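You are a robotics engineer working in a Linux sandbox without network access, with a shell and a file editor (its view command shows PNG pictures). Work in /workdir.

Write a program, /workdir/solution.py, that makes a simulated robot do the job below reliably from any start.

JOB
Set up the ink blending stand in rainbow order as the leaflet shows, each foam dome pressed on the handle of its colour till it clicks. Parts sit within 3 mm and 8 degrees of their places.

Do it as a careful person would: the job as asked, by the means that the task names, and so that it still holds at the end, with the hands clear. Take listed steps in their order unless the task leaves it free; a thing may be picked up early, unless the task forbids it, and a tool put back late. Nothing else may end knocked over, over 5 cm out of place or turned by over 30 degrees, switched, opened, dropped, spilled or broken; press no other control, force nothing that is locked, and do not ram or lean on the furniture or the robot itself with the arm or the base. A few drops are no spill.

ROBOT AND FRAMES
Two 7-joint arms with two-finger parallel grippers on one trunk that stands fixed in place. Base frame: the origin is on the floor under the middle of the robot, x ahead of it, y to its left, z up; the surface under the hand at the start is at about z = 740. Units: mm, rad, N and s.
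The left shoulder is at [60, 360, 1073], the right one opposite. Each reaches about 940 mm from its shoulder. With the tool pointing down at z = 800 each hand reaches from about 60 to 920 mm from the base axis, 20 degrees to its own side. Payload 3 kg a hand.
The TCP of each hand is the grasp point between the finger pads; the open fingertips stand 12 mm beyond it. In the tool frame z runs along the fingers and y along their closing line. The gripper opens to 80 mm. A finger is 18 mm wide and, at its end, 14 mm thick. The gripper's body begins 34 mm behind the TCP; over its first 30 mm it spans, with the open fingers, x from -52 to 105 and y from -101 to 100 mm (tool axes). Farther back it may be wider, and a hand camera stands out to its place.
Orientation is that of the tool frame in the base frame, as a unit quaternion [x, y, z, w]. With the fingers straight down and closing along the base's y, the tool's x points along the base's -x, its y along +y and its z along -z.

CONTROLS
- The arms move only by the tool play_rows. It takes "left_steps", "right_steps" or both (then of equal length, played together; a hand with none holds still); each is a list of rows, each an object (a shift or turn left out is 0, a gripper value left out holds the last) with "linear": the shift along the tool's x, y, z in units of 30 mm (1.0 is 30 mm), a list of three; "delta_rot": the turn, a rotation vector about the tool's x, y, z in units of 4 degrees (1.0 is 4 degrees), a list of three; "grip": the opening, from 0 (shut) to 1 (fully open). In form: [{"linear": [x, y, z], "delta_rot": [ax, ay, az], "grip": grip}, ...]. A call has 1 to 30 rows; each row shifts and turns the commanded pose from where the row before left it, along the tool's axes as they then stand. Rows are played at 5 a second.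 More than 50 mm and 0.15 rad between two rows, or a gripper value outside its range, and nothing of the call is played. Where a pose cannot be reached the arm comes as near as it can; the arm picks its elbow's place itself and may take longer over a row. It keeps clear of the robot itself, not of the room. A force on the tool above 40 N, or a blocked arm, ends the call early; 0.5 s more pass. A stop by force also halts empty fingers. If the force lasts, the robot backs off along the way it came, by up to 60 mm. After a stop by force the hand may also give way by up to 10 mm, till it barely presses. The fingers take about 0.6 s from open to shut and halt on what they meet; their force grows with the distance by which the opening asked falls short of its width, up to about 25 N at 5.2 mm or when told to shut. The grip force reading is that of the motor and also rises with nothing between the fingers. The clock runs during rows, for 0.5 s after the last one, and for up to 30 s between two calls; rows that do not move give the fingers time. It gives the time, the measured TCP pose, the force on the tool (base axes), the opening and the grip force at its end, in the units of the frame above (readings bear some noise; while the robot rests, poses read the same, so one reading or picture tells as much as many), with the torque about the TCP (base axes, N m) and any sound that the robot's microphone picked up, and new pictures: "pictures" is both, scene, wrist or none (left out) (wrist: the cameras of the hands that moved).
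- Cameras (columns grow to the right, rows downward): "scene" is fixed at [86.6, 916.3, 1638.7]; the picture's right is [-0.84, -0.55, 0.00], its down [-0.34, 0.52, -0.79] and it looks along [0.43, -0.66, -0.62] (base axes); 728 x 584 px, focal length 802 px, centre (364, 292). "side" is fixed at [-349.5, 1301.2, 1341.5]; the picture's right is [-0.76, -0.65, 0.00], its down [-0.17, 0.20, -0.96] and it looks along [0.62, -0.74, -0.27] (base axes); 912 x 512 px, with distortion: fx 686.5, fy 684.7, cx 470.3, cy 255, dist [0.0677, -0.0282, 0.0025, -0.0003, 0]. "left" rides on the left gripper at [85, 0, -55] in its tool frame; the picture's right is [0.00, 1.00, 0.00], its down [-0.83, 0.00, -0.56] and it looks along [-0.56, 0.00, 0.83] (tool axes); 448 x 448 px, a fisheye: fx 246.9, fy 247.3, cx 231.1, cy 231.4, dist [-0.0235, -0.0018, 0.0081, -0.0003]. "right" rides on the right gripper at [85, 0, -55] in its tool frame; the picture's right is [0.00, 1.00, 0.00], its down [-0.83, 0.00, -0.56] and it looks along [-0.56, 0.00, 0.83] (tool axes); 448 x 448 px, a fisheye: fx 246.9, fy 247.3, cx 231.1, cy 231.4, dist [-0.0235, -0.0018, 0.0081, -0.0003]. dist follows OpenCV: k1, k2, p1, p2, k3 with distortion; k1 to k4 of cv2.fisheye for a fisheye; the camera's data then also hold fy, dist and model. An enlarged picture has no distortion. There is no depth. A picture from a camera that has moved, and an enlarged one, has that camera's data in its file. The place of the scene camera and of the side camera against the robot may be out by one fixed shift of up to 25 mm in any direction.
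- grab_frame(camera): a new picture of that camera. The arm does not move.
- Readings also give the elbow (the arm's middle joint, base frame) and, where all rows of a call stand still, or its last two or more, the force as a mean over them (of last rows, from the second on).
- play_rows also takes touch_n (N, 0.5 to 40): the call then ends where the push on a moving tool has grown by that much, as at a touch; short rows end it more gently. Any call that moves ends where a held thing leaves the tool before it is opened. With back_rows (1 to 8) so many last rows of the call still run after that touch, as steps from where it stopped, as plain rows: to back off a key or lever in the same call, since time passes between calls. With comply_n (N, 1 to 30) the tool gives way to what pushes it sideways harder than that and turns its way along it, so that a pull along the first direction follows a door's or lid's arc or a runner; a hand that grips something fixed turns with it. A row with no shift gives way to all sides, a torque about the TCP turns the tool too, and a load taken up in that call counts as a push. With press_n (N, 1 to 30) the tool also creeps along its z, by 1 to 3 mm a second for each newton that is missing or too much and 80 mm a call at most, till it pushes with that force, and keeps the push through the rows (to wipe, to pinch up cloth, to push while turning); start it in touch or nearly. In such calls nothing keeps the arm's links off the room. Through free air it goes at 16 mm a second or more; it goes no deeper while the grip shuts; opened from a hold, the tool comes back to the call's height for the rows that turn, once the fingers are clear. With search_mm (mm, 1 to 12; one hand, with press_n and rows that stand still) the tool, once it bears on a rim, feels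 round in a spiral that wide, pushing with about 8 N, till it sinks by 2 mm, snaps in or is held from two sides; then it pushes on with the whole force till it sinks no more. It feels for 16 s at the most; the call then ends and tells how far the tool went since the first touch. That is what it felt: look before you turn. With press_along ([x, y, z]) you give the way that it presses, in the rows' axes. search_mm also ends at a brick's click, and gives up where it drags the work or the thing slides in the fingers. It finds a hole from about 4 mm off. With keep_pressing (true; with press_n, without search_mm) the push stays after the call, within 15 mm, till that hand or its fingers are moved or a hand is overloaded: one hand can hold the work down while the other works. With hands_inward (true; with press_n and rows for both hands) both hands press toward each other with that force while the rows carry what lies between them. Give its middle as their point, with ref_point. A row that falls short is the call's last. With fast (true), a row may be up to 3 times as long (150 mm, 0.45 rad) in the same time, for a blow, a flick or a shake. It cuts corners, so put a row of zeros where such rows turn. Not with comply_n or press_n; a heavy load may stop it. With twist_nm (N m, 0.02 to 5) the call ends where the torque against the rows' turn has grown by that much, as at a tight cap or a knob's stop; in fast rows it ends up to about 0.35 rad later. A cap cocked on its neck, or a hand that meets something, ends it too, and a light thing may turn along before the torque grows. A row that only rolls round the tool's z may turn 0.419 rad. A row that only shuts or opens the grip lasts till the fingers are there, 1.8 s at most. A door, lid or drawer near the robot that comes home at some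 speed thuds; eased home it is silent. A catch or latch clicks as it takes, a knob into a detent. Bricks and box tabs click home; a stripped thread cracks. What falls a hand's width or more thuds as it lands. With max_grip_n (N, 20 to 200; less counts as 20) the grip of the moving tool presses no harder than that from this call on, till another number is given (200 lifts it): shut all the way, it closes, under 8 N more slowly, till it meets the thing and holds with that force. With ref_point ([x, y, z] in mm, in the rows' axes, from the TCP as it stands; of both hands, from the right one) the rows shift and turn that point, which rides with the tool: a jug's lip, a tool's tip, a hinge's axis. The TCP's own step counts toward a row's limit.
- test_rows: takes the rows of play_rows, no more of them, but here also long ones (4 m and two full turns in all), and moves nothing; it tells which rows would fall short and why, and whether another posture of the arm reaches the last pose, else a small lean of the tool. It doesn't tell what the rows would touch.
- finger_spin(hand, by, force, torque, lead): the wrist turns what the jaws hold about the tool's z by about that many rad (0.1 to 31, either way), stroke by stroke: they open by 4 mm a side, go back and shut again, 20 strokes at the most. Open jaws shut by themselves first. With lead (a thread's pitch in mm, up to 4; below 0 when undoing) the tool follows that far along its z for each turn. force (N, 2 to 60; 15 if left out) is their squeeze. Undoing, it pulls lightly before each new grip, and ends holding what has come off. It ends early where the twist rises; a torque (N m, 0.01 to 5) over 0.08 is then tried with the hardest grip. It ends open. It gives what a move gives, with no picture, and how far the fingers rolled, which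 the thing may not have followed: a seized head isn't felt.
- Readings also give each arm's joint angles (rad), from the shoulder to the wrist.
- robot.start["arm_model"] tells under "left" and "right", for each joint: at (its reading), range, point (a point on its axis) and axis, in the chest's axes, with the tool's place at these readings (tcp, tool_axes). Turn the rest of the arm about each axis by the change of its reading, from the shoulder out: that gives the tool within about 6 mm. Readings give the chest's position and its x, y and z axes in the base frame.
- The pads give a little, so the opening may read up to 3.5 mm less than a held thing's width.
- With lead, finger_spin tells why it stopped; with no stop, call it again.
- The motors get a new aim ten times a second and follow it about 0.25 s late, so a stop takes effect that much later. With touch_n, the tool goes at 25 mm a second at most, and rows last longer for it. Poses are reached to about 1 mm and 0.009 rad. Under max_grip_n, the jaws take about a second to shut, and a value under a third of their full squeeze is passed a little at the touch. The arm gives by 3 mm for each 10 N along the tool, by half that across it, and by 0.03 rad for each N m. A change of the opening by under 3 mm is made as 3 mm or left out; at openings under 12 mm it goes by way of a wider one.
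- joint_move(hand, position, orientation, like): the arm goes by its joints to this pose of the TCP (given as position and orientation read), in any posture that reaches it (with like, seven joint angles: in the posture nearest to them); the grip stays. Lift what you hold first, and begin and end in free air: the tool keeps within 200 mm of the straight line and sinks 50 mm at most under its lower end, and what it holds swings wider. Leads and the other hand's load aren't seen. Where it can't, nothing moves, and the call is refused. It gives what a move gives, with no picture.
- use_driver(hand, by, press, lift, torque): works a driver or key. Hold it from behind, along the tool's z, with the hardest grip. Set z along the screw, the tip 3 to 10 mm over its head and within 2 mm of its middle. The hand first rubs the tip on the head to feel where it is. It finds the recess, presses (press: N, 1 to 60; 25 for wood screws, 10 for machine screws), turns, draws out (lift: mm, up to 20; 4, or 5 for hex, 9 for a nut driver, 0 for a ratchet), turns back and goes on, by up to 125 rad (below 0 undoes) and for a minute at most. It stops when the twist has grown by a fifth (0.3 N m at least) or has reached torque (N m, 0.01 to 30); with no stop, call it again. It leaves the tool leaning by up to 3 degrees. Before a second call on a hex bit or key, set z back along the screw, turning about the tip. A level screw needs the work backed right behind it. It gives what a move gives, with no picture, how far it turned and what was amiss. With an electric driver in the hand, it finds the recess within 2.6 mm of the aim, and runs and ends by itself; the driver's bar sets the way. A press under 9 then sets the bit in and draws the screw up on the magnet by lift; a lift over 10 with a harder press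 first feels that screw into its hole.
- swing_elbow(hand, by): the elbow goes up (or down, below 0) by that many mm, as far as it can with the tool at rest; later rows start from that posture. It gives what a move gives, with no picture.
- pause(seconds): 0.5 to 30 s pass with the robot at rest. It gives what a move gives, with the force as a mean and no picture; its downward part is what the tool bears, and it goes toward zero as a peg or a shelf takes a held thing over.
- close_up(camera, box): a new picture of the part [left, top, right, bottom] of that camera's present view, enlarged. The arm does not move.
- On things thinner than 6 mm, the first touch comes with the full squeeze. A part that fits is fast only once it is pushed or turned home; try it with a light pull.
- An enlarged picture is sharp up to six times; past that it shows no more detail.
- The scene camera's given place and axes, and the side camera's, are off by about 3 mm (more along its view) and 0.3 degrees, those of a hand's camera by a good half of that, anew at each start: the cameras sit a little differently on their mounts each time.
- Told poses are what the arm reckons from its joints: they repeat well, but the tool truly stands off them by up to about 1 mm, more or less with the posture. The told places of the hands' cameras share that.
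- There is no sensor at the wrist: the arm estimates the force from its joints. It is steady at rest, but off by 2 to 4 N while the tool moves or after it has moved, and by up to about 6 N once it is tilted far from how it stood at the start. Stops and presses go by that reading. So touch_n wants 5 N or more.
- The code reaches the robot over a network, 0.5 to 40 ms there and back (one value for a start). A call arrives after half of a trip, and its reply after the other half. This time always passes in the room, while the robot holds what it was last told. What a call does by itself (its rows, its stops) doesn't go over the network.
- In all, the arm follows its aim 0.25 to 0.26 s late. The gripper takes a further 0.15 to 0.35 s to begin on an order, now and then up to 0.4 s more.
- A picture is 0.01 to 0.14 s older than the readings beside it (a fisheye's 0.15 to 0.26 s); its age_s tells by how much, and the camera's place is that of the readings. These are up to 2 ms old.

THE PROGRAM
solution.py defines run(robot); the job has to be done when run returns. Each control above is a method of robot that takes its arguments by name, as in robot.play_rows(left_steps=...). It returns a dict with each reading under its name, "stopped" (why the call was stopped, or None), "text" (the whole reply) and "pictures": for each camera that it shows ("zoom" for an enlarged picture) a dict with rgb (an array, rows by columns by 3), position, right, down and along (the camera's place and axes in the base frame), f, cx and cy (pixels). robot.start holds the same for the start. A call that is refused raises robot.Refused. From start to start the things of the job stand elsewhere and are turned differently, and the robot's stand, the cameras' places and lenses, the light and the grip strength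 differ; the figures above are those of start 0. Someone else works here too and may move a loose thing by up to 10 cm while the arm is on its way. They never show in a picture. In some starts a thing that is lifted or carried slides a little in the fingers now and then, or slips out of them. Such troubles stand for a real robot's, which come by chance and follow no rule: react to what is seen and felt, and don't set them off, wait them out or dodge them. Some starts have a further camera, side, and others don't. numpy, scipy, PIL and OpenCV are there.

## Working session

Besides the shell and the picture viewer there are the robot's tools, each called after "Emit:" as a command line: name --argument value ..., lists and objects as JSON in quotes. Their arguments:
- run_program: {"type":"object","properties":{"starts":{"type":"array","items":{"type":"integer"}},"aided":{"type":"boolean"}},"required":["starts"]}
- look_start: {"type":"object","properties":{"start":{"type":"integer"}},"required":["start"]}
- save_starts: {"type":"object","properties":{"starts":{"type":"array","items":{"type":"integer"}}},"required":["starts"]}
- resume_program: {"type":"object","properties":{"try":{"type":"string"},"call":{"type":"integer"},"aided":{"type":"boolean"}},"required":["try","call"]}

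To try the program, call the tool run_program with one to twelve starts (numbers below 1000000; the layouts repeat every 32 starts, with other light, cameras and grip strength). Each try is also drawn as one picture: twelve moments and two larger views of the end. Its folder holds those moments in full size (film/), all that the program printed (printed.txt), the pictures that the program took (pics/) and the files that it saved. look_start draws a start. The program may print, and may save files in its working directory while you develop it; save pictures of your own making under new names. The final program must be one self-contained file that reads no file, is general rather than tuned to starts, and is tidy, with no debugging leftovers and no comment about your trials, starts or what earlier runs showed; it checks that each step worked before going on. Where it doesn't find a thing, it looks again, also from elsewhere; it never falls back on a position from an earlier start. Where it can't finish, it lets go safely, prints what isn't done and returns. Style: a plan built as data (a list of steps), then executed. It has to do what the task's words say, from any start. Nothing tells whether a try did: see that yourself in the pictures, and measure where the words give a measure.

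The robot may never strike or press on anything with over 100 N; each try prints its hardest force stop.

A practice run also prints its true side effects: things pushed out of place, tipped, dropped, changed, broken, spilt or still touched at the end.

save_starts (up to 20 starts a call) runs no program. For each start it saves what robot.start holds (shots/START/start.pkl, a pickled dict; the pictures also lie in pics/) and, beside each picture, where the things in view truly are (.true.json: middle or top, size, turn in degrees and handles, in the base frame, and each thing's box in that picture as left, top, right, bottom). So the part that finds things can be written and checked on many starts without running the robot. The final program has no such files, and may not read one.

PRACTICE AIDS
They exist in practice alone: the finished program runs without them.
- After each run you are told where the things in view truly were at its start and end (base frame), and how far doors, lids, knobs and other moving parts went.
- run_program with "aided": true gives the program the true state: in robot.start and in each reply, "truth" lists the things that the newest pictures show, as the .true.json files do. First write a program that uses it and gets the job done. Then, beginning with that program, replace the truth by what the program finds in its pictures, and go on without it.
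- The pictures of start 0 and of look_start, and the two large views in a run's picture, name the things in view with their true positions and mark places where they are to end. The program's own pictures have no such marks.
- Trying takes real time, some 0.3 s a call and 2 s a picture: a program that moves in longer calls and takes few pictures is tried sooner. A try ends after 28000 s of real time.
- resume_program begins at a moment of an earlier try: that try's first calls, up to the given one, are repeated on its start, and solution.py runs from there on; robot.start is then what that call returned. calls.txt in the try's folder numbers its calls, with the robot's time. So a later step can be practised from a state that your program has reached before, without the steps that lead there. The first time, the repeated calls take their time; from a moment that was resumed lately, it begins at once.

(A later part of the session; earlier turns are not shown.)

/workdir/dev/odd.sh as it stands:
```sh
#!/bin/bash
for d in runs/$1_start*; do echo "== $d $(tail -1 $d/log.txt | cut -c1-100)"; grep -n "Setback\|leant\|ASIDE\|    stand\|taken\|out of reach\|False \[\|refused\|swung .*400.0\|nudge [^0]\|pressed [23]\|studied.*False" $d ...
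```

Emit:
run_program --starts '[38,43,32,33,34,35,37,39,40,42,68,73]'

```text
start 38: the program ran to its end; ended at 861 s after 633 calls; force stops 0; side effects: none; picture: runs/022_start38/film.png
truly, at the start (base frame, mm): blending stand middle [623.0, -102.0, 754.0], turned 12.0 degrees; blending ink middle [839.0, -499.0, 757.0], turned 85.0 degrees; blending handle middle [741.0, 173.0, 783.0], turned -85.0 degrees; blending ink middle [723.0, -472.0, 761.0], turned -90.0 degrees; blending handle middle [694.0, 387.0, 754.0], turned -28.0 degrees; blending ink middle [699.0, -586.0, 752.0], turned -18.0 degrees; blending handle middle [729.0, 308.0, 783.0], turned -85.0 degrees; blending ink middle [697.0, -312.0, 761.0], turned -132.0 degrees; blending handle middle [858.0, 347.0, 754.0], turned 131.0 degrees; blending ink middle [549.0, -511.0, 752.0], turned 113.0 degrees; blending handle middle [735.0, 241.0, 783.0], turned -85.0 degrees; blending ink middle [722.0, -378.0, 761.0], turned -47.0 degrees; blending handle middle [827.0, 261.0, 783.0], turned -148.0 degrees; foam dome middle [592.0, -432.0, 756.0], turned -97.0 degrees; foam dome middle [798.0, 44.0, 751.0], turned -139.0 degrees; foam dome middle [630.0, -338.0, 760.0], turned 58.0 degrees
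truly, at the end (base frame, mm): blending stand middle [623.0, -102.0, 754.0], turned 12.0 degrees; blending ink middle [503.0, -163.0, 762.0], turned -168.0 degrees; blending handle middle [488.0, -96.0, 782.0], turned -114.0 degrees; blending ink middle [554.0, -152.0, 762.0], turned 12.0 degrees; blending handle middle [540.0, -85.0, 782.0], turned 110.0 degrees; blending ink middle [604.0, -141.0, 762.0], turned 102.0 degrees; blending handle middle [591.0, -74.0, 782.0], turned -89.0 degrees; blending ink middle [656.0, -129.0, 762.0], turned -78.0 degrees; blending handle middle [641.0, -63.0, 782.0], turned 31.0 degrees; blending ink middle [706.0, -119.0, 762.0], turned -168.0 degrees; blending handle middle [692.0, -52.0, 782.0], turned -87.0 degrees; blending ink middle [757.0, -108.0, 762.0], turned 13.0 degrees; blending handle middle [743.0, -41.0, 782.0], turned -168.0 degrees; foam dome middle [488.0, -96.0, 822.0], turned -53.0 degrees; foam dome middle [540.0, -85.0, 822.0], turned -155.0 degrees; foam dome middle [591.0, -74.0, 822.0], turned 102.0 degrees
All parts are in their places.

start 43: the program ran to its end; ended at 891 s after 671 calls; force stops 0; side effects: none; picture: runs/022_start43/film.png
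truly, at the start (base frame, mm): blending stand middle [625.0, -190.0, 754.0], turned -90.0 degrees; blending ink middle [908.0, -515.0, 752.0], turned -126.0 degrees; blending handle middle [628.0, 114.0, 783.0], turned 8.0 degrees; blending ink middle [673.0, -572.0, 761.0], turned -90.0 degrees; blending handle middle [740.0, 292.0, 774.0], turned 105.0 degrees; blending ink middle [714.0, -700.0, 752.0], turned -113.0 degrees; blending handle middle [704.0, 202.0, 783.0], turned 76.0 degrees; blending ink middle [673.0, -428.0, 761.0], turned -97.0 degrees; blending handle middle [767.0, 39.0, 783.0], turned 48.0 degrees; blending ink middle [731.0, -290.0, 752.0], turned 173.0 degrees; blending handle middle [623.0, 181.0, 783.0], turned -113.0 degrees; blending ink middle [704.0, -497.0, 761.0], turned -43.0 degrees; blending handle middle [915.0, 132.0, 774.0], turned -86.0 degrees; foam dome middle [600.0, -568.0, 760.0], turned -90.0 degrees; foam dome middle [739.0, -41.0, 751.0], turned -9.0 degrees; foam dome middle [569.0, -395.0, 760.0], turned 7.0 degrees
truly, at the end (base frame, mm): blending stand middle [625.0, -190.0, 754.0], turned -90.0 degrees; blending ink middle [591.0, -60.0, 762.0], turned -90.0 degrees; blending handle middle [659.0, -60.0, 782.0], turned -4.0 degrees; blending ink middle [590.0, -112.0, 762.0], turned 0.0 degrees; blending handle middle [659.0, -112.0, 782.0], turned 69.0 degrees; blending ink middle [591.0, -164.0, 762.0], turned 0.0 degrees; blending handle middle [659.0, -163.0, 782.0], turned 46.0 degrees; blending ink middle [592.0, -216.0, 762.0], turned -90.0 degrees; blending handle middle [659.0, -216.0, 782.0], turned 64.0 degrees; blending ink middle [591.0, -268.0, 762.0], turned -90.0 degrees; blending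 handle middle [659.0, -267.0, 782.0], turned -132.0 degrees; blending ink middle [591.0, -320.0, 762.0], turned 0.0 degrees; blending handle middle [659.0, -319.0, 782.0], turned -62.0 degrees; foam dome middle [659.0, -60.0, 822.0], turned -48.0 degrees; foam dome middle [659.0, -112.0, 822.0], turned -40.0 degrees; foam dome middle [659.0, -163.0, 822.0], turned 23.0 degrees
All parts are in their places.

start 32: the program ran to its end; ended at 747 s after 597 calls; force stops 0; side effects: none; picture: runs/022_start32/film.png
truly, at the start (base frame, mm): blending stand middle [571.0, -97.0, 754.0], turned 179.0 degrees; blending ink middle [870.0, -477.0, 752.0], turned -58.0 degrees; blending handle middle [625.0, 225.0, 783.0], turned -137.0 degrees; blending ink middle [615.0, -428.0, 761.0], turned -30.0 degrees; blending handle middle [777.0, 415.0, 774.0], turned 91.0 degrees; blending ink middle [536.0, -543.0, 752.0], turned -32.0 degrees; blending handle middle [677.0, 288.0, 783.0], turned -90.0 degrees; blending ink middle [696.0, -473.0, 761.0], turned 165.0 degrees; blending handle middle [669.0, 54.0, 774.0], turned -89.0 degrees; blending ink middle [541.0, -213.0, 752.0], turned -135.0 degrees; blending handle middle [677.0, 220.0, 783.0], turned -90.0 degrees; blending ink middle [714.0, -342.0, 761.0], turned 18.0 degrees; blending handle middle [664.0, 360.0, 774.0], turned -112.0 degrees; foam dome middle [525.0, -364.0, 751.0], turned 83.0 degrees; foam dome middle [863.0, 249.0, 751.0], turned 28.0 degrees; foam dome middle [600.0, -332.0, 760.0], turned -90.0 degrees
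truly, at the end (base frame, mm): blending stand middle [571.0, -97.0, 754.0], turned 179.0 degrees; blending ink middle [701.0, -65.0, 762.0], turned 0.0 degrees; blending handle middle [700.0, -132.0, 782.0], turned 73.0 degrees; blending ink middle [649.0, -64.0, 762.0], turned -91.0 degrees; blending handle middle [648.0, -132.0, 782.0], turned 51.0 degrees; blending ink middle [598.0, -63.0, 762.0], turned -1.0 degrees; blending handle middle [596.0, -131.0, 782.0], turned -130.0 degrees; blending ink middle [545.0, -62.0, 762.0], turned 180.0 degrees; blending handle middle [544.0, -131.0, 782.0], turned -99.0 degrees; blending ink middle [493.0, -62.0, 762.0], turned -91.0 degrees; blending handle middle [492.0, -130.0, 782.0], turned -97.0 degrees; blending ink middle [441.0, -62.0, 762.0], turned -1.0 degrees; blending handle middle [440.0, -129.0, 782.0], turned -165.0 degrees; foam dome middle [700.0, -132.0, 822.0], turned 109.0 degrees; foam dome middle [648.0, -132.0, 822.0], turned -5.0 degrees; foam dome middle [596.0, -131.0, 822.0], turned -106.0 degrees
All parts are in their places.

start 33: the program ran to its end; ended at 920 s after 689 calls; force stops 0; side effects: none; picture: runs/022_start33/film.png
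truly, at the start (base frame, mm): blending stand middle [604.0, -223.0, 754.0], turned 176.0 degrees; blending ink middle [775.0, -527.0, 761.0], turned 58.0 degrees; blending handle middle [631.0, 30.0, 783.0], turned 102.0 degrees; blending ink middle [633.0, -550.0, 761.0], turned 36.0 degrees; blending handle middle [741.0, 308.0, 774.0], turned 173.0 degrees; blending ink middle [754.0, -736.0, 752.0], turned 178.0 degrees; blending handle middle [677.0, 188.0, 783.0], turned -90.0 degrees; blending ink middle [679.0, -427.0, 761.0], turned 20.0 degrees; blending handle middle [515.0, -73.0, 774.0], turned -76.0 degrees; blending ink middle [873.0, -700.0, 752.0], turned 129.0 degrees; blending handle middle [650.0, 137.0, 783.0], turned 35.0 degrees; blending ink middle [686.0, -484.0, 761.0], turned -92.0 degrees; blending handle middle [935.0, 139.0, 774.0], turned 156.0 degrees; foam dome middle [526.0, -427.0, 751.0], turned -51.0 degrees; foam dome middle [578.0, -87.0, 751.0], turned -109.0 degrees; foam dome middle [611.0, -394.0, 760.0], turned -27.0 degrees
truly, at the end (base frame, mm): blending stand middle [604.0, -224.0, 754.0], turned 176.0 degrees; blending ink middle [736.0, -198.0, 762.0], turned 176.0 degrees; blending handle middle [732.0, -266.0, 782.0], turned 71.0 degrees; blending ink middle [685.0, -195.0, 762.0], turned -4.0 degrees; blending handle middle [680.0, -262.0, 782.0], turned 98.0 degrees; blending ink middle [633.0, -191.0, 762.0], turned -93.0 degrees; blending handle middle [628.0, -260.0, 782.0], turned 168.0 degrees; blending ink middle [581.0, -188.0, 762.0], turned 87.0 degrees; blending handle middle [577.0, -256.0, 782.0], turned -93.0 degrees; blending ink middle [528.0, -184.0, 762.0], turned -4.0 degrees; blending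 handle middle [524.0, -252.0, 782.0], turned 8.0 degrees; blending ink middle [477.0, -181.0, 762.0], turned -4.0 degrees; blending handle middle [473.0, -249.0, 782.0], turned 166.0 degrees; foam dome middle [732.0, -266.0, 822.0], turned -39.0 degrees; foam dome middle [680.0, -262.0, 822.0], turned -141.0 degrees; foam dome middle [628.0, -260.0, 822.0], turned 29.0 degrees
All parts are in their places.

start 34: the program ran to its end; ended at 850 s after 643 calls; force stops 0; side effects: none; picture: runs/022_start34/film.png
truly, at the start (base frame, mm): blending stand middle [573.0, -84.0, 754.0], turned -10.0 degrees; blending ink middle [702.0, -255.0, 752.0], turned -128.0 degrees; blending handle middle [605.0, 109.0, 783.0], turned 110.0 degrees; blending ink middle [673.0, -522.0, 761.0], turned -90.0 degrees; blending handle middle [793.0, 302.0, 774.0], turned 151.0 degrees; blending ink middle [559.0, -559.0, 761.0], turned -136.0 degrees; blending handle middle [677.0, 238.0, 783.0], turned -90.0 degrees; blending ink middle [688.0, -380.0, 761.0], turned -91.0 degrees; blending handle middle [740.0, 21.0, 754.0], turned -168.0 degrees; blending ink middle [726.0, -582.0, 757.0], turned 51.0 degrees; blending handle middle [622.0, 168.0, 783.0], turned -107.0 degrees; blending ink middle [673.0, -450.0, 761.0], turned -92.0 degrees; blending handle middle [907.0, 166.0, 774.0], turned -89.0 degrees; foam dome middle [599.0, -456.0, 760.0], turned -8.0 degrees; foam dome middle [653.0, 295.0, 757.0], turned 71.0 degrees; foam dome middle [520.0, -465.0, 751.0], turned -123.0 degrees
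truly, at the end (base frame, mm): blending stand middle [573.0, -81.0, 754.0], turned -11.0 degrees; blending ink middle [439.0, -91.0, 762.0], turned -101.0 degrees; blending handle middle [452.0, -23.0, 782.0], turned 95.0 degrees; blending ink middle [491.0, -101.0, 762.0], turned -101.0 degrees; blending handle middle [503.0, -34.0, 782.0], turned 119.0 degrees; blending ink middle [541.0, -110.0, 762.0], turned -100.0 degrees; blending handle middle [555.0, -43.0, 782.0], turned -120.0 degrees; blending ink middle [592.0, -120.0, 762.0], turned -101.0 degrees; blending handle middle [605.0, -53.0, 782.0], turned -79.0 degrees; blending ink middle [643.0, -129.0, 762.0], turned 79.0 degrees; blending handle middle [656.0, -63.0, 782.0], turned -116.0 degrees; blending ink middle [695.0, -140.0, 762.0], turned -101.0 degrees; blending handle middle [707.0, -72.0, 782.0], turned -100.0 degrees; foam dome middle [452.0, -23.0, 822.0], turned 72.0 degrees; foam dome middle [503.0, -34.0, 822.0], turned 20.0 degrees; foam dome middle [555.0, -43.0, 822.0], turned -74.0 degrees
All parts are in their places.

start 35: the program ran to its end; ended at 1068 s after 745 calls; force stops 0; side effects: none; picture: runs/022_start35/film.png
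truly, at the start (base frame, mm): blending stand middle [625.0, -90.0, 754.0], turned -90.0 degrees; blending ink middle [740.0, -483.0, 761.0], turned -83.0 degrees; blending handle middle [677.0, 152.0, 783.0], turned -90.0 degrees; blending ink middle [650.0, -458.0, 761.0], turned 101.0 degrees; blending handle middle [511.0, 26.0, 774.0], turned 18.0 degrees; blending ink middle [867.0, -338.0, 752.0], turned 40.0 degrees; blending handle middle [677.0, 288.0, 783.0], turned -90.0 degrees; blending ink middle [673.0, -328.0, 761.0], turned -97.0 degrees; blending handle middle [959.0, 272.0, 774.0], turned 139.0 degrees; blending ink middle [509.0, -202.0, 752.0], turned -11.0 degrees; blending handle middle [620.0, 159.0, 783.0], turned -62.0 degrees; blending ink middle [609.0, -388.0, 761.0], turned 35.0 degrees; blending handle middle [481.0, 322.0, 774.0], turned 49.0 degrees; foam dome middle [526.0, -384.0, 751.0], turned 150.0 degrees; foam dome middle [756.0, 26.0, 751.0], turned 16.0 degrees; foam dome middle [548.0, -294.0, 758.0], turned 131.0 degrees
truly, at the end (base frame, mm): blending stand middle [625.0, -90.0, 754.0], turned -90.0 degrees; blending ink middle [592.0, 41.0, 762.0], turned -90.0 degrees; blending handle middle [659.0, 40.0, 782.0], turned -99.0 degrees; blending ink middle [591.0, -12.0, 762.0], turned -89.0 degrees; blending handle middle [659.0, -12.0, 782.0], turned 6.0 degrees; blending ink middle [591.0, -63.0, 762.0], turned 90.0 degrees; blending handle middle [659.0, -64.0, 782.0], turned -122.0 degrees; blending ink middle [592.0, -116.0, 762.0], turned 0.0 degrees; blending handle middle [659.0, -116.0, 782.0], turned 116.0 degrees; blending ink middle [592.0, -168.0, 762.0], turned 0.0 degrees; blending handle middle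 [660.0, -168.0, 782.0], turned -85.0 degrees; blending ink middle [592.0, -219.0, 762.0], turned 90.0 degrees; blending handle middle [659.0, -220.0, 782.0], turned 24.0 degrees; foam dome middle [659.0, 40.0, 822.0], turned 179.0 degrees; foam dome middle [659.0, -12.0, 822.0], turned -18.0 degrees; foam dome middle [659.0, -64.0, 822.0], turned 76.0 degrees
All parts are in their places.

start 37: the program ran to its end; ended at 747 s after 585 calls; force stops 0; side effects: none; picture: runs/022_start37/film.png
truly, at the start (base frame, mm): blending stand middle [585.0, -117.0, 754.0], turned -27.0 degrees; blending ink middle [654.0, -565.0, 752.0], turned 17.0 degrees; blending handle middle [704.0, 147.0, 783.0], turned 135.0 degrees; blending ink middle [673.0, -472.0, 761.0], turned -90.0 degrees; blending handle middle [597.0, 161.0, 783.0], turned -37.0 degrees; blending ink middle [767.0, -473.0, 761.0], turned -149.0 degrees; blending handle middle [677.0, 288.0, 783.0], turned -90.0 degrees; blending ink middle [673.0, -328.0, 761.0], turned -97.0 degrees; blending handle middle [844.0, 174.0, 774.0], turned 120.0 degrees; blending ink middle [734.0, -388.0, 761.0], turned -106.0 degrees; blending handle middle [677.0, 220.0, 783.0], turned -90.0 degrees; blending ink middle [673.0, -400.0, 761.0], turned -92.0 degrees; blending handle middle [933.0, 171.0, 774.0], turned -56.0 degrees; foam dome middle [575.0, -454.0, 760.0], turned -117.0 degrees; foam dome middle [609.0, 70.0, 751.0], turned 98.0 degrees; foam dome middle [590.0, -295.0, 760.0], turned 10.0 degrees
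truly, at the end (base frame, mm): blending stand middle [585.0, -117.0, 754.0], turned -27.0 degrees; blending ink middle [454.0, -88.0, 762.0], turned 63.0 degrees; blending handle middle [485.0, -27.0, 782.0], turned 108.0 degrees; blending ink middle [500.0, -112.0, 762.0], turned -117.0 degrees; blending handle middle [531.0, -52.0, 782.0], turned -84.0 degrees; blending ink middle [546.0, -136.0, 762.0], turned -117.0 degrees; blending handle middle [578.0, -75.0, 782.0], turned -125.0 degrees; blending ink middle [593.0, -160.0, 762.0], turned -117.0 degrees; blending handle middle [624.0, -99.0, 782.0], turned 96.0 degrees; blending ink middle [638.0, -184.0, 762.0], turned -117.0 degrees; blending handle middle [670.0, -123.0, 782.0], turned -115.0 degrees; blending ink middle [685.0, -208.0, 762.0], turned -118.0 degrees; blending handle middle [716.0, -146.0, 782.0], turned -133.0 degrees; foam dome middle [485.0, -27.0, 822.0], turned -69.0 degrees; foam dome middle [531.0, -52.0, 822.0], turned 130.0 degrees; foam dome middle [578.0, -75.0, 822.0], turned 2.0 degrees
All parts are in their places.

start 39: the program ran to its end; ended at 1026 s after 755 calls; force stops 0; side effects: none; picture: runs/022_start39/film.png
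truly, at the start (base frame, mm): blending stand middle [618.0, -365.0, 754.0], turned 5.0 degrees; blending ink middle [672.0, -840.0, 752.0], turned 92.0 degrees; blending handle middle [712.0, -52.0, 783.0], turned -163.0 degrees; blending ink middle [673.0, -672.0, 761.0], turned -90.0 degrees; blending handle middle [668.0, -158.0, 774.0], turned 41.0 degrees; blending ink middle [843.0, -780.0, 752.0], turned 70.0 degrees; blending handle middle [712.0, 87.0, 783.0], turned 94.0 degrees; blending ink middle [670.0, -513.0, 761.0], turned -98.0 degrees; blending handle middle [810.0, 69.0, 754.0], turned -134.0 degrees; blending ink middle [786.0, -540.0, 758.0], turned 122.0 degrees; blending handle middle [614.0, 97.0, 783.0], turned -74.0 degrees; blending ink middle [678.0, -614.0, 761.0], turned 52.0 degrees; blending handle middle [831.0, 192.0, 774.0], turned 103.0 degrees; foam dome middle [600.0, -668.0, 760.0], turned -90.0 degrees; foam dome middle [472.0, -186.0, 751.0], turned -82.0 degrees; foam dome middle [544.0, -574.0, 757.0], turned -65.0 degrees
truly, at the end (base frame, mm): blending stand middle [617.0, -365.0, 754.0], turned 5.0 degrees; blending ink middle [490.0, -410.0, 762.0], turned 95.0 degrees; blending handle middle [485.0, -343.0, 782.0], turned 176.0 degrees; blending ink middle [543.0, -406.0, 762.0], turned 6.0 degrees; blending handle middle [537.0, -338.0, 782.0], turned 29.0 degrees; blending ink middle [595.0, -401.0, 762.0], turned -84.0 degrees; blending handle middle [588.0, -334.0, 782.0], turned 62.0 degrees; blending ink middle [647.0, -396.0, 762.0], turned -85.0 degrees; blending handle middle [640.0, -329.0, 782.0], turned 60.0 degrees; blending ink middle [699.0, -393.0, 762.0], turned 95.0 degrees; blending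 handle middle [692.0, -325.0, 782.0], turned -106.0 degrees; blending ink middle [750.0, -388.0, 762.0], turned -175.0 degrees; blending handle middle [744.0, -320.0, 782.0], turned 34.0 degrees; foam dome middle [485.0, -343.0, 822.0], turned -56.0 degrees; foam dome middle [537.0, -338.0, 822.0], turned -81.0 degrees; foam dome middle [588.0, -334.0, 822.0], turned -42.0 degrees
All parts are in their places.

start 40: the program ran to its end; ended at 906 s after 692 calls; force stops 0; side effects: none; picture: runs/022_start40/film.png
truly, at the start (base frame, mm): blending stand middle [635.0, -159.0, 754.0], turned -180.0 degrees; blending ink middle [562.0, -542.0, 752.0], turned -14.0 degrees; blending handle middle [702.0, 157.0, 783.0], turned -86.0 degrees; blending ink middle [759.0, -466.0, 761.0], turned -140.0 degrees; blending handle middle [736.0, -24.0, 774.0], turned -161.0 degrees; blending ink middle [883.0, -590.0, 752.0], turned -54.0 degrees; blending handle middle [693.0, 293.0, 783.0], turned -86.0 degrees; blending ink middle [723.0, -328.0, 761.0], turned -97.0 degrees; blending handle middle [592.0, 368.0, 754.0], turned 0.0 degrees; blending ink middle [715.0, -602.0, 752.0], turned -94.0 degrees; blending handle middle [698.0, 225.0, 783.0], turned -86.0 degrees; blending ink middle [693.0, -462.0, 761.0], turned 134.0 degrees; blending handle middle [953.0, 218.0, 774.0], turned -6.0 degrees; foam dome middle [651.0, -401.0, 760.0], turned -131.0 degrees; foam dome middle [801.0, 332.0, 757.0], turned 61.0 degrees; foam dome middle [636.0, -317.0, 760.0], turned -67.0 degrees
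truly, at the end (base frame, mm): blending stand middle [634.0, -161.0, 754.0], turned -179.0 degrees; blending ink middle [764.0, -126.0, 762.0], turned 1.0 degrees; blending handle middle [765.0, -194.0, 782.0], turned -112.0 degrees; blending ink middle [711.0, -127.0, 762.0], turned -180.0 degrees; blending handle middle [713.0, -195.0, 782.0], turned -177.0 degrees; blending ink middle [660.0, -127.0, 762.0], turned -179.0 degrees; blending handle middle [661.0, -195.0, 782.0], turned -103.0 degrees; blending ink middle [608.0, -128.0, 762.0], turned -89.0 degrees; blending handle middle [609.0, -196.0, 782.0], turned 115.0 degrees; blending ink middle [556.0, -128.0, 762.0], turned -90.0 degrees; blending handle middle [557.0, -197.0, 782.0], turned -93.0 degrees; blending ink middle [504.0, -130.0, 762.0], turned -179.0 degrees; blending handle middle [505.0, -197.0, 782.0], turned 18.0 degrees; foam dome middle [765.0, -194.0, 822.0], turned -113.0 degrees; foam dome middle [713.0, -195.0, 822.0], turned 37.0 degrees; foam dome middle [661.0, -195.0, 822.0], turned -54.0 degrees
All parts are in their places.

start 42: the program ran to its end; ended at 836 s after 646 calls; force stops 0; side effects: none; picture: runs/022_start42/film.png
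truly, at the start (base frame, mm): blending stand middle [625.0, -190.0, 754.0], turned -90.0 degrees; blending ink middle [603.0, -632.0, 757.0], turned 78.0 degrees; blending handle middle [620.0, 112.0, 783.0], turned 158.0 degrees; blending ink middle [673.0, -572.0, 761.0], turned -90.0 degrees; blending handle middle [892.0, 100.0, 774.0], turned 88.0 degrees; blending ink middle [735.0, -317.0, 752.0], turned -88.0 degrees; blending handle middle [638.0, 198.0, 783.0], turned -4.0 degrees; blending ink middle [673.0, -428.0, 761.0], turned -97.0 degrees; blending handle middle [778.0, -62.0, 774.0], turned 49.0 degrees; blending ink middle [922.0, -479.0, 752.0], turned -125.0 degrees; blending handle middle [677.0, 120.0, 783.0], turned -90.0 degrees; blending ink middle [618.0, -521.0, 761.0], turned 25.0 degrees; blending handle middle [720.0, 9.0, 783.0], turned -77.0 degrees; foam dome middle [520.0, -388.0, 751.0], turned -48.0 degrees; foam dome middle [690.0, 275.0, 751.0], turned -153.0 degrees; foam dome middle [505.0, -565.0, 751.0], turned 47.0 degrees
truly, at the end (base frame, mm): blending stand middle [625.0, -190.0, 754.0], turned -90.0 degrees; blending ink middle [592.0, -59.0, 762.0], turned 180.0 degrees; blending handle middle [659.0, -60.0, 782.0], turned 152.0 degrees; blending ink middle [590.0, -113.0, 762.0], turned -90.0 degrees; blending handle middle [659.0, -112.0, 782.0], turned 121.0 degrees; blending ink middle [592.0, -163.0, 762.0], turned 0.0 degrees; blending handle middle [659.0, -164.0, 782.0], turned -30.0 degrees; blending ink middle [592.0, -216.0, 762.0], turned -90.0 degrees; blending handle middle [659.0, -216.0, 782.0], turned 58.0 degrees; blending ink middle [591.0, -267.0, 762.0], turned -180.0 degrees; blending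 handle middle [659.0, -268.0, 782.0], turned -119.0 degrees; blending ink middle [591.0, -320.0, 762.0], turned 90.0 degrees; blending handle middle [659.0, -320.0, 782.0], turned -97.0 degrees; foam dome middle [659.0, -60.0, 822.0], turned -19.0 degrees; foam dome middle [659.0, -112.0, 822.0], turned 177.0 degrees; foam dome middle [659.0, -164.0, 822.0], turned 79.0 degrees
All parts are in their places.

start 68: the program ran to its end; ended at 857 s after 659 calls; force stops 0; side effects: none; picture: runs/022_start68/film.png
truly, at the start (base frame, mm): blending stand middle [596.0, -233.0, 754.0], turned -25.0 degrees; blending ink middle [761.0, -485.0, 761.0], turned 134.0 degrees; blending handle middle [664.0, 5.0, 783.0], turned -93.0 degrees; blending ink middle [712.0, -614.0, 761.0], turned -152.0 degrees; blending handle middle [855.0, 14.0, 774.0], turned 90.0 degrees; blending ink middle [723.0, -723.0, 752.0], turned 69.0 degrees; blending handle middle [671.0, 141.0, 783.0], turned -93.0 degrees; blending ink middle [643.0, -456.0, 761.0], turned 149.0 degrees; blending handle middle [706.0, 239.0, 774.0], turned -54.0 degrees; blending ink middle [785.0, -404.0, 752.0], turned 17.0 degrees; blending handle middle [624.0, 147.0, 783.0], turned 88.0 degrees; blending ink middle [619.0, -553.0, 761.0], turned -69.0 degrees; blending handle middle [763.0, 166.0, 783.0], turned 30.0 degrees; foam dome middle [545.0, -448.0, 757.0], turned -74.0 degrees; foam dome middle [540.0, 176.0, 757.0], turned -9.0 degrees; foam dome middle [548.0, -536.0, 758.0], turned -12.0 degrees
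truly, at the end (base frame, mm): blending stand middle [596.0, -233.0, 754.0], turned -25.0 degrees; blending ink middle [464.0, -209.0, 762.0], turned 155.0 degrees; blending handle middle [493.0, -147.0, 782.0], turned -102.0 degrees; blending ink middle [511.0, -231.0, 762.0], turned -115.0 degrees; blending handle middle [539.0, -169.0, 782.0], turned 26.0 degrees; blending ink middle [558.0, -253.0, 762.0], turned 155.0 degrees; blending handle middle [587.0, -190.0, 782.0], turned -120.0 degrees; blending ink middle [605.0, -275.0, 762.0], turned 154.0 degrees; blending handle middle [634.0, -212.0, 782.0], turned 128.0 degrees; blending ink middle [652.0, -297.0, 762.0], turned -25.0 degrees; blending handle middle [681.0, -235.0, 782.0], turned 42.0 degrees; blending ink middle [699.0, -318.0, 762.0], turned -24.0 degrees; blending handle middle [728.0, -257.0, 782.0], turned -48.0 degrees; foam dome middle [493.0, -147.0, 822.0], turned -39.0 degrees; foam dome middle [539.0, -169.0, 822.0], turned -32.0 degrees; foam dome middle [587.0, -190.0, 822.0], turned -2.0 degrees
All parts are in their places.

start 73: the program ran to its end; ended at 883 s after 650 calls; force stops 0; side effects: none; picture: runs/022_start73/film.png
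truly, at the start (base frame, mm): blending stand middle [615.0, -187.0, 754.0], turned -88.0 degrees; blending ink middle [691.0, -670.0, 752.0], turned -161.0 degrees; blending handle middle [612.0, 127.0, 783.0], turned -60.0 degrees; blending ink middle [718.0, -552.0, 761.0], turned -37.0 degrees; blending handle middle [864.0, 270.0, 774.0], turned -139.0 degrees; blending ink middle [768.0, -401.0, 761.0], turned -143.0 degrees; blending handle middle [677.0, 188.0, 783.0], turned -90.0 degrees; blending ink middle [631.0, -449.0, 761.0], turned 177.0 degrees; blending handle middle [742.0, -29.0, 754.0], turned 167.0 degrees; blending ink middle [833.0, -578.0, 752.0], turned -178.0 degrees; blending handle middle [631.0, 31.0, 783.0], turned -108.0 degrees; blending ink middle [692.0, -485.0, 761.0], turned -59.0 degrees; blending handle middle [710.0, 285.0, 774.0], turned -57.0 degrees; foam dome middle [563.0, -558.0, 760.0], turned 171.0 degrees; foam dome middle [530.0, 237.0, 751.0], turned 93.0 degrees; foam dome middle [567.0, -398.0, 760.0], turned 53.0 degrees
truly, at the end (base frame, mm): blending stand middle [616.0, -187.0, 754.0], turned -87.0 degrees; blending ink middle [576.0, -58.0, 762.0], turned -178.0 degrees; blending handle middle [645.0, -55.0, 782.0], turned -69.0 degrees; blending ink middle [578.0, -111.0, 762.0], turned 93.0 degrees; blending handle middle [647.0, -107.0, 782.0], turned -168.0 degrees; blending ink middle [581.0, -163.0, 762.0], turned -86.0 degrees; blending handle middle [649.0, -159.0, 782.0], turned -111.0 degrees; blending ink middle [584.0, -214.0, 762.0], turned -177.0 degrees; blending handle middle [652.0, -211.0, 782.0], turned 66.0 degrees; blending ink middle [587.0, -266.0, 762.0], turned -87.0 degrees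; blending handle middle [654.0, -263.0, 782.0], turned -137.0 degrees; blending ink middle [589.0, -318.0, 762.0], turned 3.0 degrees; blending handle middle [656.0, -316.0, 782.0], turned -82.0 degrees; foam dome middle [645.0, -55.0, 822.0], turned -144.0 degrees; foam dome middle [647.0, -107.0, 822.0], turned 66.0 degrees; foam dome middle [649.0, -159.0, 822.0], turned 84.0 degrees
All parts are in their places.
```

```bash
cd /workdir && dev/odd.sh 022 90 14; ls runs/022_start38/film; for d in runs/022_start*; do echo -n "$(grep -c "snap" $d/log.txt) "; done
```

```text
== runs/022_start32 All parts are in their places.
121: swung right [0.4, -0.7, -0.8, 2.7, -0.5, 1.1, 0.1] [-0.4, -0.5, 0.1, 2.7, 0.0, 1.0, -
248: down nudge 1.1 [1.1, 0.3, 1.9] F [-0.2, -2.1, 3.7] click False w 30.4 lift 0.0
== runs/022_start33 All parts are in their places.
101: down nudge 1.1 [0.1, -0.3, 6.9] F [0.2, 1.6, 0.8] click False w 35.0 lift 3.8
106: down nudge -1.1 [0.2, -0.6, 2.6] F [-0.3, 0.1, 2.2] click False w 35.0 lift 3.8
== runs/022_start34 All parts are in their places.
17: down nudge 1.1 [-0.0, 0.5, 0.0] F [0.3, -0.5, 3.9] click False w 35.5 lift 0.0
40: stand [0.1, 2.5, 0.8] sup 0.98 x 57.7 True
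142: swung right [0.2, -0.6, -0.6, 2.7, -0.4, 1.0, -0.0] [-0.4, -0.5, 0.1, 2.7, 0.0, 1.0, 
154: taken True [-0.3, 0.4, -0.2] 30.8 19.1 [2.4, -1.2, 0.4] [0.2, 0.2, 0.2] sight [-0.05,
155: swung left [0.7, -0.1, -0.3, 2.3, 0.9, 0.9, -1.7] [-0.4, -0.5, 0.1, 2.7, 0.0, 1.0, -0
190: swung right [-0.6, -0.6, 0.3, 2.7, 0.2, 1.0, -0.5] [-0.4, -0.5, 0.1, 2.7, 0.0, 1.0, -
== runs/022_start35 All parts are in their places.
51:Setback: the right arm : the held thing left the tool
52:Setback: the green ink has left the fingers
65:Setback: the other hand cannot get at the green ink
67:Setback: the other hand cannot get at the green ink
69:Setback: the other hand cannot get at the green ink
73: swung right [-0.5, -0.5, 0.2, 2.7, 0.1, 1.0, -0.4] [-0.4, -0.5, 0.1, 2.7, 0.0, 1.0, -0
74: swung right [-0.4, -0.5, 0.1, 2.7, 0.0, 1.0, -0.4] [-0.4, -0.5, 0.1, 2.7, 0.0, 1.0, -0
86: taken True [-0.5, -0.8, -0.8] 35.2 36.0 [-0.1, -1.1, 1.5] [-2.0, -3.9, -0.8] sight [-0
87: swung left [-0.4, 0.0, 0.6, 2.3, 1.2, 1.2, -2.0] [-0.4, -0.5, 0.1, 2.7, 0.0, 1.0, -0.4
167: down nudge 1.1 [0.9, 0.2, 2.1] F [-4.3, 1.3, 4.2] click False w 30.7 lift 0.0
181:Setback: the left arm : the held thing left the tool
182:Setback: the green handle has left the fingers
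184: swung right [-0.2, -0.5, -0.2, 2.7, -0.1, 1.0, -0.2] [-0.4, -0.5, 0.1, 2.7, 0.0, 1.0,
195: taken True [-0.4, -0.5, 0.6] 30.7 18.7 [0.4, -0.9, -0.6] [-2.5, -3.9, -0.1] sight [-0
== runs/022_start37 All parts are in their places.
203: swung right [0.3, -0.6, -0.6, 2.7, -0.4, 1.0, -0.0] [-0.4, -0.5, 0.1, 2.7, 0.0, 1.0, 
513: down nudge 1.1 [0.7, -0.1, 1.7] F [-1.3, 1.0, 2.9] click False w 30.7 lift 0.0
612: swung right [0.1, -0.6, -0.5, 2.7, -0.3, 1.0, -0.1] [-0.4, -0.5, 0.1, 2.7, 0.0, 1.0, 
== runs/022_start38 All parts are in their places.
9: stand [-0.7, 0.1, -2.5] sup 0.98 x 75.3 True
101: down nudge 1.1 [-0.1, 0.2, 1.3] F [-1.4, 0.5, 6.0] click False w 30.3 lift 0.0
111:Setback: the left arm : the held thing left the tool
112:Setback: the orange handle has left the fingers
124: taken True [0.2, 0.6, 0.4] 30.3 18.6 [1.6, 0.5, -5.0] [-0.1, 3.0, 3.4] sight [-0.1, -
125: swung left [0.7, -0.0, -0.4, 2.2, 0.9, 1.0, -1.7] [-0.4, -0.5, 0.1, 2.7, 0.0, 1.0, -0
157: taken True [0.3, -0.9, -0.0] 30.3 18.6 [-0.2, -0.5, -0.8] [0.4, 1.4, -1.5] sight [-0.
158: swung left [0.4, -0.0, -0.1, 2.2, 0.9, 1.0, -1.7] [-0.4, -0.5, 0.1, 2.7, 0.0, 1.0, -0
161: stand [-0.9, 0.4, -2.5] sup 0.99 x 31.5 True
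203: stand [-2.7, 1.1, -2.3] sup 1.0 x 20.6 True
287: stand [-1.3, 1.0, -2.3] sup 1.0 x 10.6 True
== runs/022_start39 All parts are in their places.
26: down nudge 1.1 [-0.8, -0.5, 0.0] F [-0.7, 1.1, 0.7] click False w 35.2 lift 0.0
113:Setback: the right arm : the held thing left the tool
114:Setback: the purple ink has left the fingers
126: taken True [0.2, -0.8, 1.4] 36.2 36.0 [-4.8, 2.4, 6.1] [1.5, 0.2, -9.1] sight [0.15, 
136: swung right [-0.4, -0.5, 0.1, 2.7, 0.0, 1.0, -0.4] [-0.4, -0.5, 0.1, 2.7, 0.0, 1.0, -
203: taken True [-0.2, -0.3, 1.0] 30.7 18.9 [-0.5, 1.9, 1.0] [-0.2, -0.9, -2.4] sight [0.0
215: down nudge 1.1 [0.2, -0.1, 0.0] F [0.4, 0.6, -1.1] click False w 30.9 lift 0.0
== runs/022_start40 All parts are in their places.
139: down nudge 1.1 [0.1, -0.0, 1.8] F [0.4, 0.3, 5.1] click False w 10.7 lift 0.0
151: taken True [0.5, 0.5, 0.1] 30.7 18.7 [2.9, -0.4, 1.2] [-0.4, 3.3, 0.7] sight [-0.04, 
152: swung left [0.7, -0.1, -0.3, 2.3, 0.9, 0.9, -1.7] [-0.4, -0.5, 0.1, 2.7, 0.0, 1.0, -0
317: swung left [0.2, -0.6, -0.6, 2.7, -0.4, 1.0, -0.0] [-0.4, -0.5, 0.1, 2.7, 0.1, 1.0, -
== runs/022_start42 All parts are in their places.
64:Setback: there is no place for the blue ink as it is held
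67:Setback: there is no place for the blue ink as it is held
70:Setback: there is no place for the blue ink as it is held
137: swung left [0.4, -0.7, -0.7, 2.7, -0.5, 1.1, 0.1] [-0.4, -0.5, 0.1, 2.7, 0.0, 1.0, -0
208: down nudge 1.1 [0.6, 0.7, 2.0] F [3.2, -0.4, 4.6] click False w 30.4 lift 0.0
== runs/022_start43 All parts are in their places.
9:Setback: there is no place for the red ink as it is held
12:Setback: there is no place for the red ink as it is held
15:Setback: there is no place for the red ink as it is held
19: swung right [-0.3, -0.5, -0.0, 2.7, -0.0, 1.0, -0.3] [-0.4, -0.5, 0.1, 2.7, 0.0, 1.0, 
140: swung right [-0.9, -0.6, 0.5, 2.7, 0.3, 1.0, -0.6] [-0.4, -0.5, 0.1, 2.7, 0.0, 1.0, -
170: swung left [0.6, -0.9, -0.9, 2.7, -0.7, 1.2, 0.2] [-0.4, -0.5, 0.1, 2.7, 0.0, 1.0, -0
182: swung right [-0.7, -0.6, 0.4, 2.7, 0.3, 1.0, -0.5] [-0.4, -0.5, 0.1, 2.7, 0.0, 1.0, -
== runs/022_start68 All parts are in their places.
101: swung left [0.1, -0.6, -0.5, 2.7, -0.3, 1.0, -0.1] [-0.4, -0.5, 0.1, 2.7, 0.0, 1.0, -
130: swung left [0.5, -0.8, -0.8, 2.7, -0.6, 1.1, 0.1] [-0.4, -0.5, 0.1, 2.7, 0.0, 1.0, -0
170: swung left [-0.9, -0.6, 0.5, 2.7, 0.4, 1.0, -0.6] [-0.4, -0.5, 0.1, 2.7, 0.0, 1.0, -0
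248: down nudge 1.1 [-0.4, 0.1, 1.4] F [0.4, -0.6, 4.2] click False w 30.4 lift 0.4
254: swung right [0.3, -0.7, -0.6, 2.7, -0.4, 1.0, 0.0] [-0.4, -0.5, 0.1, 2.7, 0.0, 1.0, -
289: down nudge 1.1 [-0.1, -0.4, 2.2] F [-2.5, -1.9, 3.8] click False w 30.4 lift 0.0
== runs/022_start73 All parts are in their places.
137: taken False [1.3, -5.9, 5.8] 43.9 19.0 [2.1, 0.8, 0.1] [-1.0, 0.9, -0.1] sight [-0.1,
138: swung right [-0.4, -0.1, 0.6, 2.2, 0.9, 1.2, -0.2] [-0.4, -0.5, 0.1, 2.7, 0.1, 1.0, -
140:Setback: the other hand has missed the green handle
145: taken True [0.1, -0.3, 1.2] 30.7 19.0 [0.7, -2.4, -3.3] [0.4, 3.0, 0.8] sight [-0.12,
146: swung left [0.7, -0.0, -0.4, 2.2, 0.9, 1.1, -1.7] [-0.4, -0.5, 0.1, 2.7, 0.0, 1.0, -0
153: swung right [-0.4, -0.5, 0.1, 2.7, 0.0, 1.0, -0.4] [-0.4, -0.5, 0.1, 2.7, 0.0, 1.0, -
296: stand [-2.5, -0.7, 0.4] sup 0.97 x 21.8 True
00_0s.png
01_37s.png
02_78s.png
03_102s.png
04_140s.png
05_178s.png
06_285s.png
07_359s.png
08_502s.png
09_623s.png
10_810s.png
11_861s.png
6 6 6 6 6 6 6 6 6 6 6 6 
```

```bash
cd /workdir && sed -n 1,30p runs/022_start43/log.txt | cut -c1-150; echo; sed -n 56,80p runs/022_start42/log.txt | cut -c1-150 | grep -v swung; echo; sed -n 53,72p runs/022_start35/log.txt | cut -c1-150; echo;  sed -n 126,150p runs/022_start40/log.txt | cut -c1-150;  cut -c1-14 runs/022_start37/log.txt | sort | uniq -c | sort -rn | head -3
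```

```text
red ink  t 10.4 q3 [0.2, -0.1] real 48
    grasp right c14.7 [900.0, -518.0, 766.0] tilt 33 roll 12 bend 24 o54
    seen red ink [907.1, -515.5, 739.5] tilt 0.2 sup 0.89 moved 1.0
    grasp right c14.6 [899.0, -520.0, 763.0] tilt 37 roll 12 bend 25 o54
    seen red ink [907.2, -516.4, 739.1] tilt 4.6 sup 0.86 moved 1.0
    shut 38.1 22.6 at [-0.4, -0.2, 0.5]
    hold [8.3, 3.9, 26.3] [10.5, 3.8, 24.9] axis [-40.2, -8.5] was [8.7, 1.4, 24.7] sup 1.0 w 38.1
    place standings None
Setback: there is no place for the red ink as it is held
    hold [8.6, 4.0, 26.2] [9.9, 4.0, 25.3] axis [-40.2, -8.5] was [10.5, 3.8, 24.9] sup 0.97 w 38.1
    place standings None
Setback: there is no place for the red ink as it is held
    hold [8.8, 4.0, 26.3] [9.6, 4.0, 25.7] axis [-40.2, -8.5] was [9.9, 4.0, 25.3] sup 0.98 w 38.1
    place standings None
Setback: there is no place for the red ink as it is held
    hold [8.7, 4.0, 26.3] [9.4, 4.0, 25.9] axis [-40.2, -8.5] was [9.6, 4.0, 25.7] sup 0.99 w 38.1
    ! t 67.2 stopped in row 13 (right hand): the force on the tool changed by as much as was asked {} [0.8, 0.7, 1.7]
red ink  t 70.3 q3 [-0.4, 0.2] real 150
    swung right [-0.3, -0.5, -0.0, 2.7, -0.0, 1.0, -0.3] [-0.4, -0.5, 0.1, 2.7, 0.0, 1.0, -0.4] [400.0, -480.0, 1030.0] elbow [-21.0, -318.0, 1387.0] 
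    studied red ink [436.0, -254.0, 756.0] 3 sup [0.85] ([436.6, -254.5, 751.8], [0.0, -0.0, 1.0])
    grasp left c0.9 [437.0, -255.0, 767.0] tilt 0 roll 61 bend 44 o48 direct
    seen red ink [437.6, -254.0, 740.2] tilt 0.4 sup 1.0 moved 1.2
    grasp left c0.0 [438.0, -254.0, 767.0] tilt 0 roll 60 bend 44 o48 direct
    seen red ink [438.1, -253.7, 739.9] tilt 0.3 sup 1.0 moved 0.6
    shut 35.4 22.9 at [-0.4, -0.5, -0.1]
    hold [0.3, 0.2, 26.6] [0.0, 0.2, 26.7] axis [0.2, 0.2] was [0.1, 0.5, 26.9] sup 1.0 w 35.4
    place seatings left c0.8 [591.0, -60.0, 777.0] tilt 0 roll 83 bend 39 o0
    place seatings left c0.0 [591.0, -60.0, 777.0] tilt 0 roll 83 bend 39 o0
    hold [0.5, 0.1, 26.4] [0.3, 0.1, 26.6] axis [-0.1, 0.3] was [0.0, 0.2, 26.7] sup 1.0 w 35.4
    place seatings left c0.1 [591.0, -59.0, 777.0] tilt 0 roll 83 bend 38 o0

blue ink  t 148.5 q3 [-0.4, 0.1] real 256
    grasp right c17.2 [915.0, -483.0, 765.0] tilt 33 roll 12 bend 29 o54
    seen blue ink [923.3, -479.1, 739.6] tilt 1.0 sup 1.0 moved 0.7
    grasp right c17.6 [916.0, -484.0, 764.0] tilt 37 roll 11 bend 28 o54
    seen blue ink [922.6, -480.3, 739.3] tilt 4.1 sup 0.83 moved 1.4
    shut 36.2 44.4 at [0.6, -0.1, 1.4]
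    hold [8.6, 4.5, 27.2] [11.9, 4.3, 25.1] axis [-41.9, -6.5] was [9.7, 2.5, 24.9] sup 0.97 w 36.2
    place standings None
Setback: there is no place for the blue ink as it is held
    hold [9.1, 4.5, 26.6] [10.9, 4.5, 25.4] axis [-41.9, -6.2] was [11.9, 4.3, 25.1] sup 1.0 w 36.2
    place standings None
Setback: there is no place for the blue ink as it is held
    hold [9.1, 4.5, 26.4] [10.2, 4.5, 25.7] axis [-41.8, -6.0] was [10.9, 4.5, 25.4] sup 1.0 w 36.2
    place standings None
Setback: there is no place for the blue ink as it is held
    hold [9.0, 4.5, 26.6] [9.9, 4.5, 26.0] axis [-41.7, -6.0] was [10.2, 4.5, 25.7] sup 1.0 w 36.2
    ! t 190.2 stopped in row 12 (right hand): the force on the tool changed by as much as was asked {} [2.3, -0.8, -0.5]
blue ink  t 193.1 q3 [-0.4, -0.0] real 338
    studied blue ink [436.0, -287.0, 755.0] 3 sup [0.78] ([436.2, -285.8, 752.3], [0.04, -0.03, 1.0])
    grasp right c2.1 [437.0, -286.0, 767.0] tilt 2 roll 85 bend 8 o48 direct
    seen blue ink [436.5, -285.0, 740.0] tilt 0.4 sup 1.0 moved 1.0
    grasp right c1.7 [437.0, -285.0, 767.0] tilt 0 roll 84 bend 5 o48 direct
    seen blue ink [436.5, -285.3, 740.0] tilt 0.3 sup 1.0 moved 0.3
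    shut 34.9 45.1 at [0.2, 0.1, -0.2]
    hold [0.2, -0.6, 26.9] [-0.0, -0.6, 27.0] axis [0.0, 0.1] was [-0.1, 0.1, 26.8] sup 1.0 w 34.9

green ink  t 137.0 q3 [-0.4, 0.3] real 236
    studied green ink [600.0, -120.0, 765.0] 3 sup [0.81] ([595.6, -121.7, 773.2], [0.97, 0.23, -0.04])
    grasp left c16.3 [592.0, -124.0, 788.0] tilt 16 roll 110 bend 40 o58 direct
    seen green ink [583.4, -124.8, 774.2] tilt 90.9 sup 0.99 moved 0.7
    grasp left c15.5 [591.0, -124.0, 788.0] tilt 17 roll 109 bend 38 o58 direct
    seen green ink [586.6, -124.8, 768.2] tilt 89.3 sup 0.77 moved 6.8
    grasp left c17.8 [597.0, -123.0, 786.0] tilt 14 roll 123 bend 47 o60 direct
    seen green ink [583.2, -124.4, 773.7] tilt 90.4 sup 0.95 moved 6.5
    grasp left c16.2 [591.0, -125.0, 788.0] tilt 18 roll 108 bend 38 o58 direct
    seen green ink [585.7, -124.3, 772.4] tilt 90.7 sup 0.83 moved 2.8
    shut 38.6 33.8 at [-0.7, -1.7, 2.8]
    hold [13.0, -1.5, 11.9] [12.0, -1.5, 12.5] axis [-53.4, -2.6] was [11.7, 2.6, 15.4] sup 0.7 w 38.6
Setback: the other hand cannot get at the green ink
    hold [13.3, -1.5, 11.6] [11.5, -1.6, 12.7] axis [-54.3, -2.7] was [11.7, 2.6, 15.4] sup 0.7 w 38.4
Setback: the other hand cannot get at the green ink
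    hold [13.2, -1.5, 11.7] [11.6, -1.6, 12.7] axis [-54.1, -2.8] was [11.7, 2.6, 15.4] sup 0.7 w 38.4
Setback: the other hand cannot get at the green ink
    hold [13.3, -1.5, 11.7] [11.5, -1.6, 12.7] axis [-54.3, -2.8] was [11.7, 2.6, 15.4] sup 0.69 w 38.4
    ! t 239.0 stopped in row 13 (left hand): the force on the tool changed by as much as was asked {} [-0.5, 1.7, 1.5]
green ink  t 242.2 q3 [0.1, 0.2] real 424

    shut 30.7 31.0 at [-0.2, 0.5, 0.8]
    hold [9.8, -0.4, 61.6] [10.7, -0.4, 61.0] axis [-10.6, 0.2] was [10.4, -0.5, 61.3] sup 0.81 w 30.7
    place seatings left c1.1 [660.0, -195.0, 810.0] tilt 10 roll 48 bend 47 o0
    place seatings left c0.3 [661.0, -195.0, 809.0] tilt 10 roll 48 bend 47 o0
    hold [10.2, -0.3, 60.0] [9.9, -0.3, 60.3] axis [-9.8, 0.1] was [10.7, -0.4, 61.0] sup 1.0 w 30.7
    place seatings left c0.4 [660.0, -195.0, 809.0] tilt 9 roll 48 bend 49 o0
    ! t 398.4 stopped in row 5 (left hand): the held thing left the tool {} [-0.5, 0.5, 1.0]
    down nudge 0 [0.4, -0.9, 15.0] F [-0.5, 0.5, 1.0] click False w 10.7 lift 0.0
    place seatings left c0.4 [660.0, -195.0, 809.0] tilt 9 roll 48 bend 49 o0
    hold [14.6, 0.3, 72.2] [13.0, 0.3, 73.6] axis [-9.8, 0.1] was [9.9, -0.3, 60.3] sup 0.96 w 10.7
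    place seatings left c0.4 [660.0, -196.0, 823.0] tilt 9 roll 48 bend 50 o0
    hold [14.2, 0.7, 73.0] [13.6, 0.7, 73.3] axis [-10.2, -0.5] was [13.0, 0.3, 73.6] sup 1.0 w 10.7
    place seatings left c0.3 [661.0, -196.0, 823.0] tilt 10 roll 48 bend 49 o0
    down nudge 1.1 [0.1, -0.0, 1.8] F [0.4, 0.3, 5.1] click False w 10.7 lift 0.0
    result yellow handle True [0.5, -1.0, 0.3] tilt 0.7 sup 0.95
green handle  t 409.4 q3 [-0.0, -0.6] real 839
    grasp left c7.2 [593.0, 353.0, 755.0] tilt 1 roll 138 bend 18 o31 direct
    seen green handle [593.6, 337.5, 746.4] tilt 82.9 sup 0.82 moved 5.3
    grasp left c6.8 [592.0, 357.0, 755.0] tilt 1 roll 138 bend 17 o31 direct
    seen green handle [593.8, 336.1, 747.3] tilt 81.7 sup 0.79 moved 1.6
    shut 18.7 30.5 at [-0.2, 0.3, -0.3]
    hold [23.2, 0.1, 4.6] [21.0, 0.1, 5.9] axis [-56.9, -0.2] was [20.1, -0.1, 8.0] sup 1.0 w 18.7
    swung left [0.6, 0.1, -0.0, 2.2, 0.0, 0.9, -1.0] [0.8, 0.2, -0.3, 2.2, 1.1, 0.7, -1.9] [520.0, -0.0, 980.0] elbow [163.0, 282.0, 1373.0] t 448.2
    hold [23.1, 0.3, 4.4] [21.5, 0.3, 5.4] axis [-56.9, -0.2] was [21.0, 0.1, 5.9] sup 0.96 w 18.7
    swung right [0.3, -0.6, -0.6, 2.7, -0.4, 1.0, -0.0] [-0.3, -0.2, 0.6, 2.2, 0.9, 1.1, -1.8] [528.0, -113.0, 1104.0] elbow [87.0, -322.0, 1396.0] t 
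     62     place seat
     22     grasp righ
     19     down nudge
```

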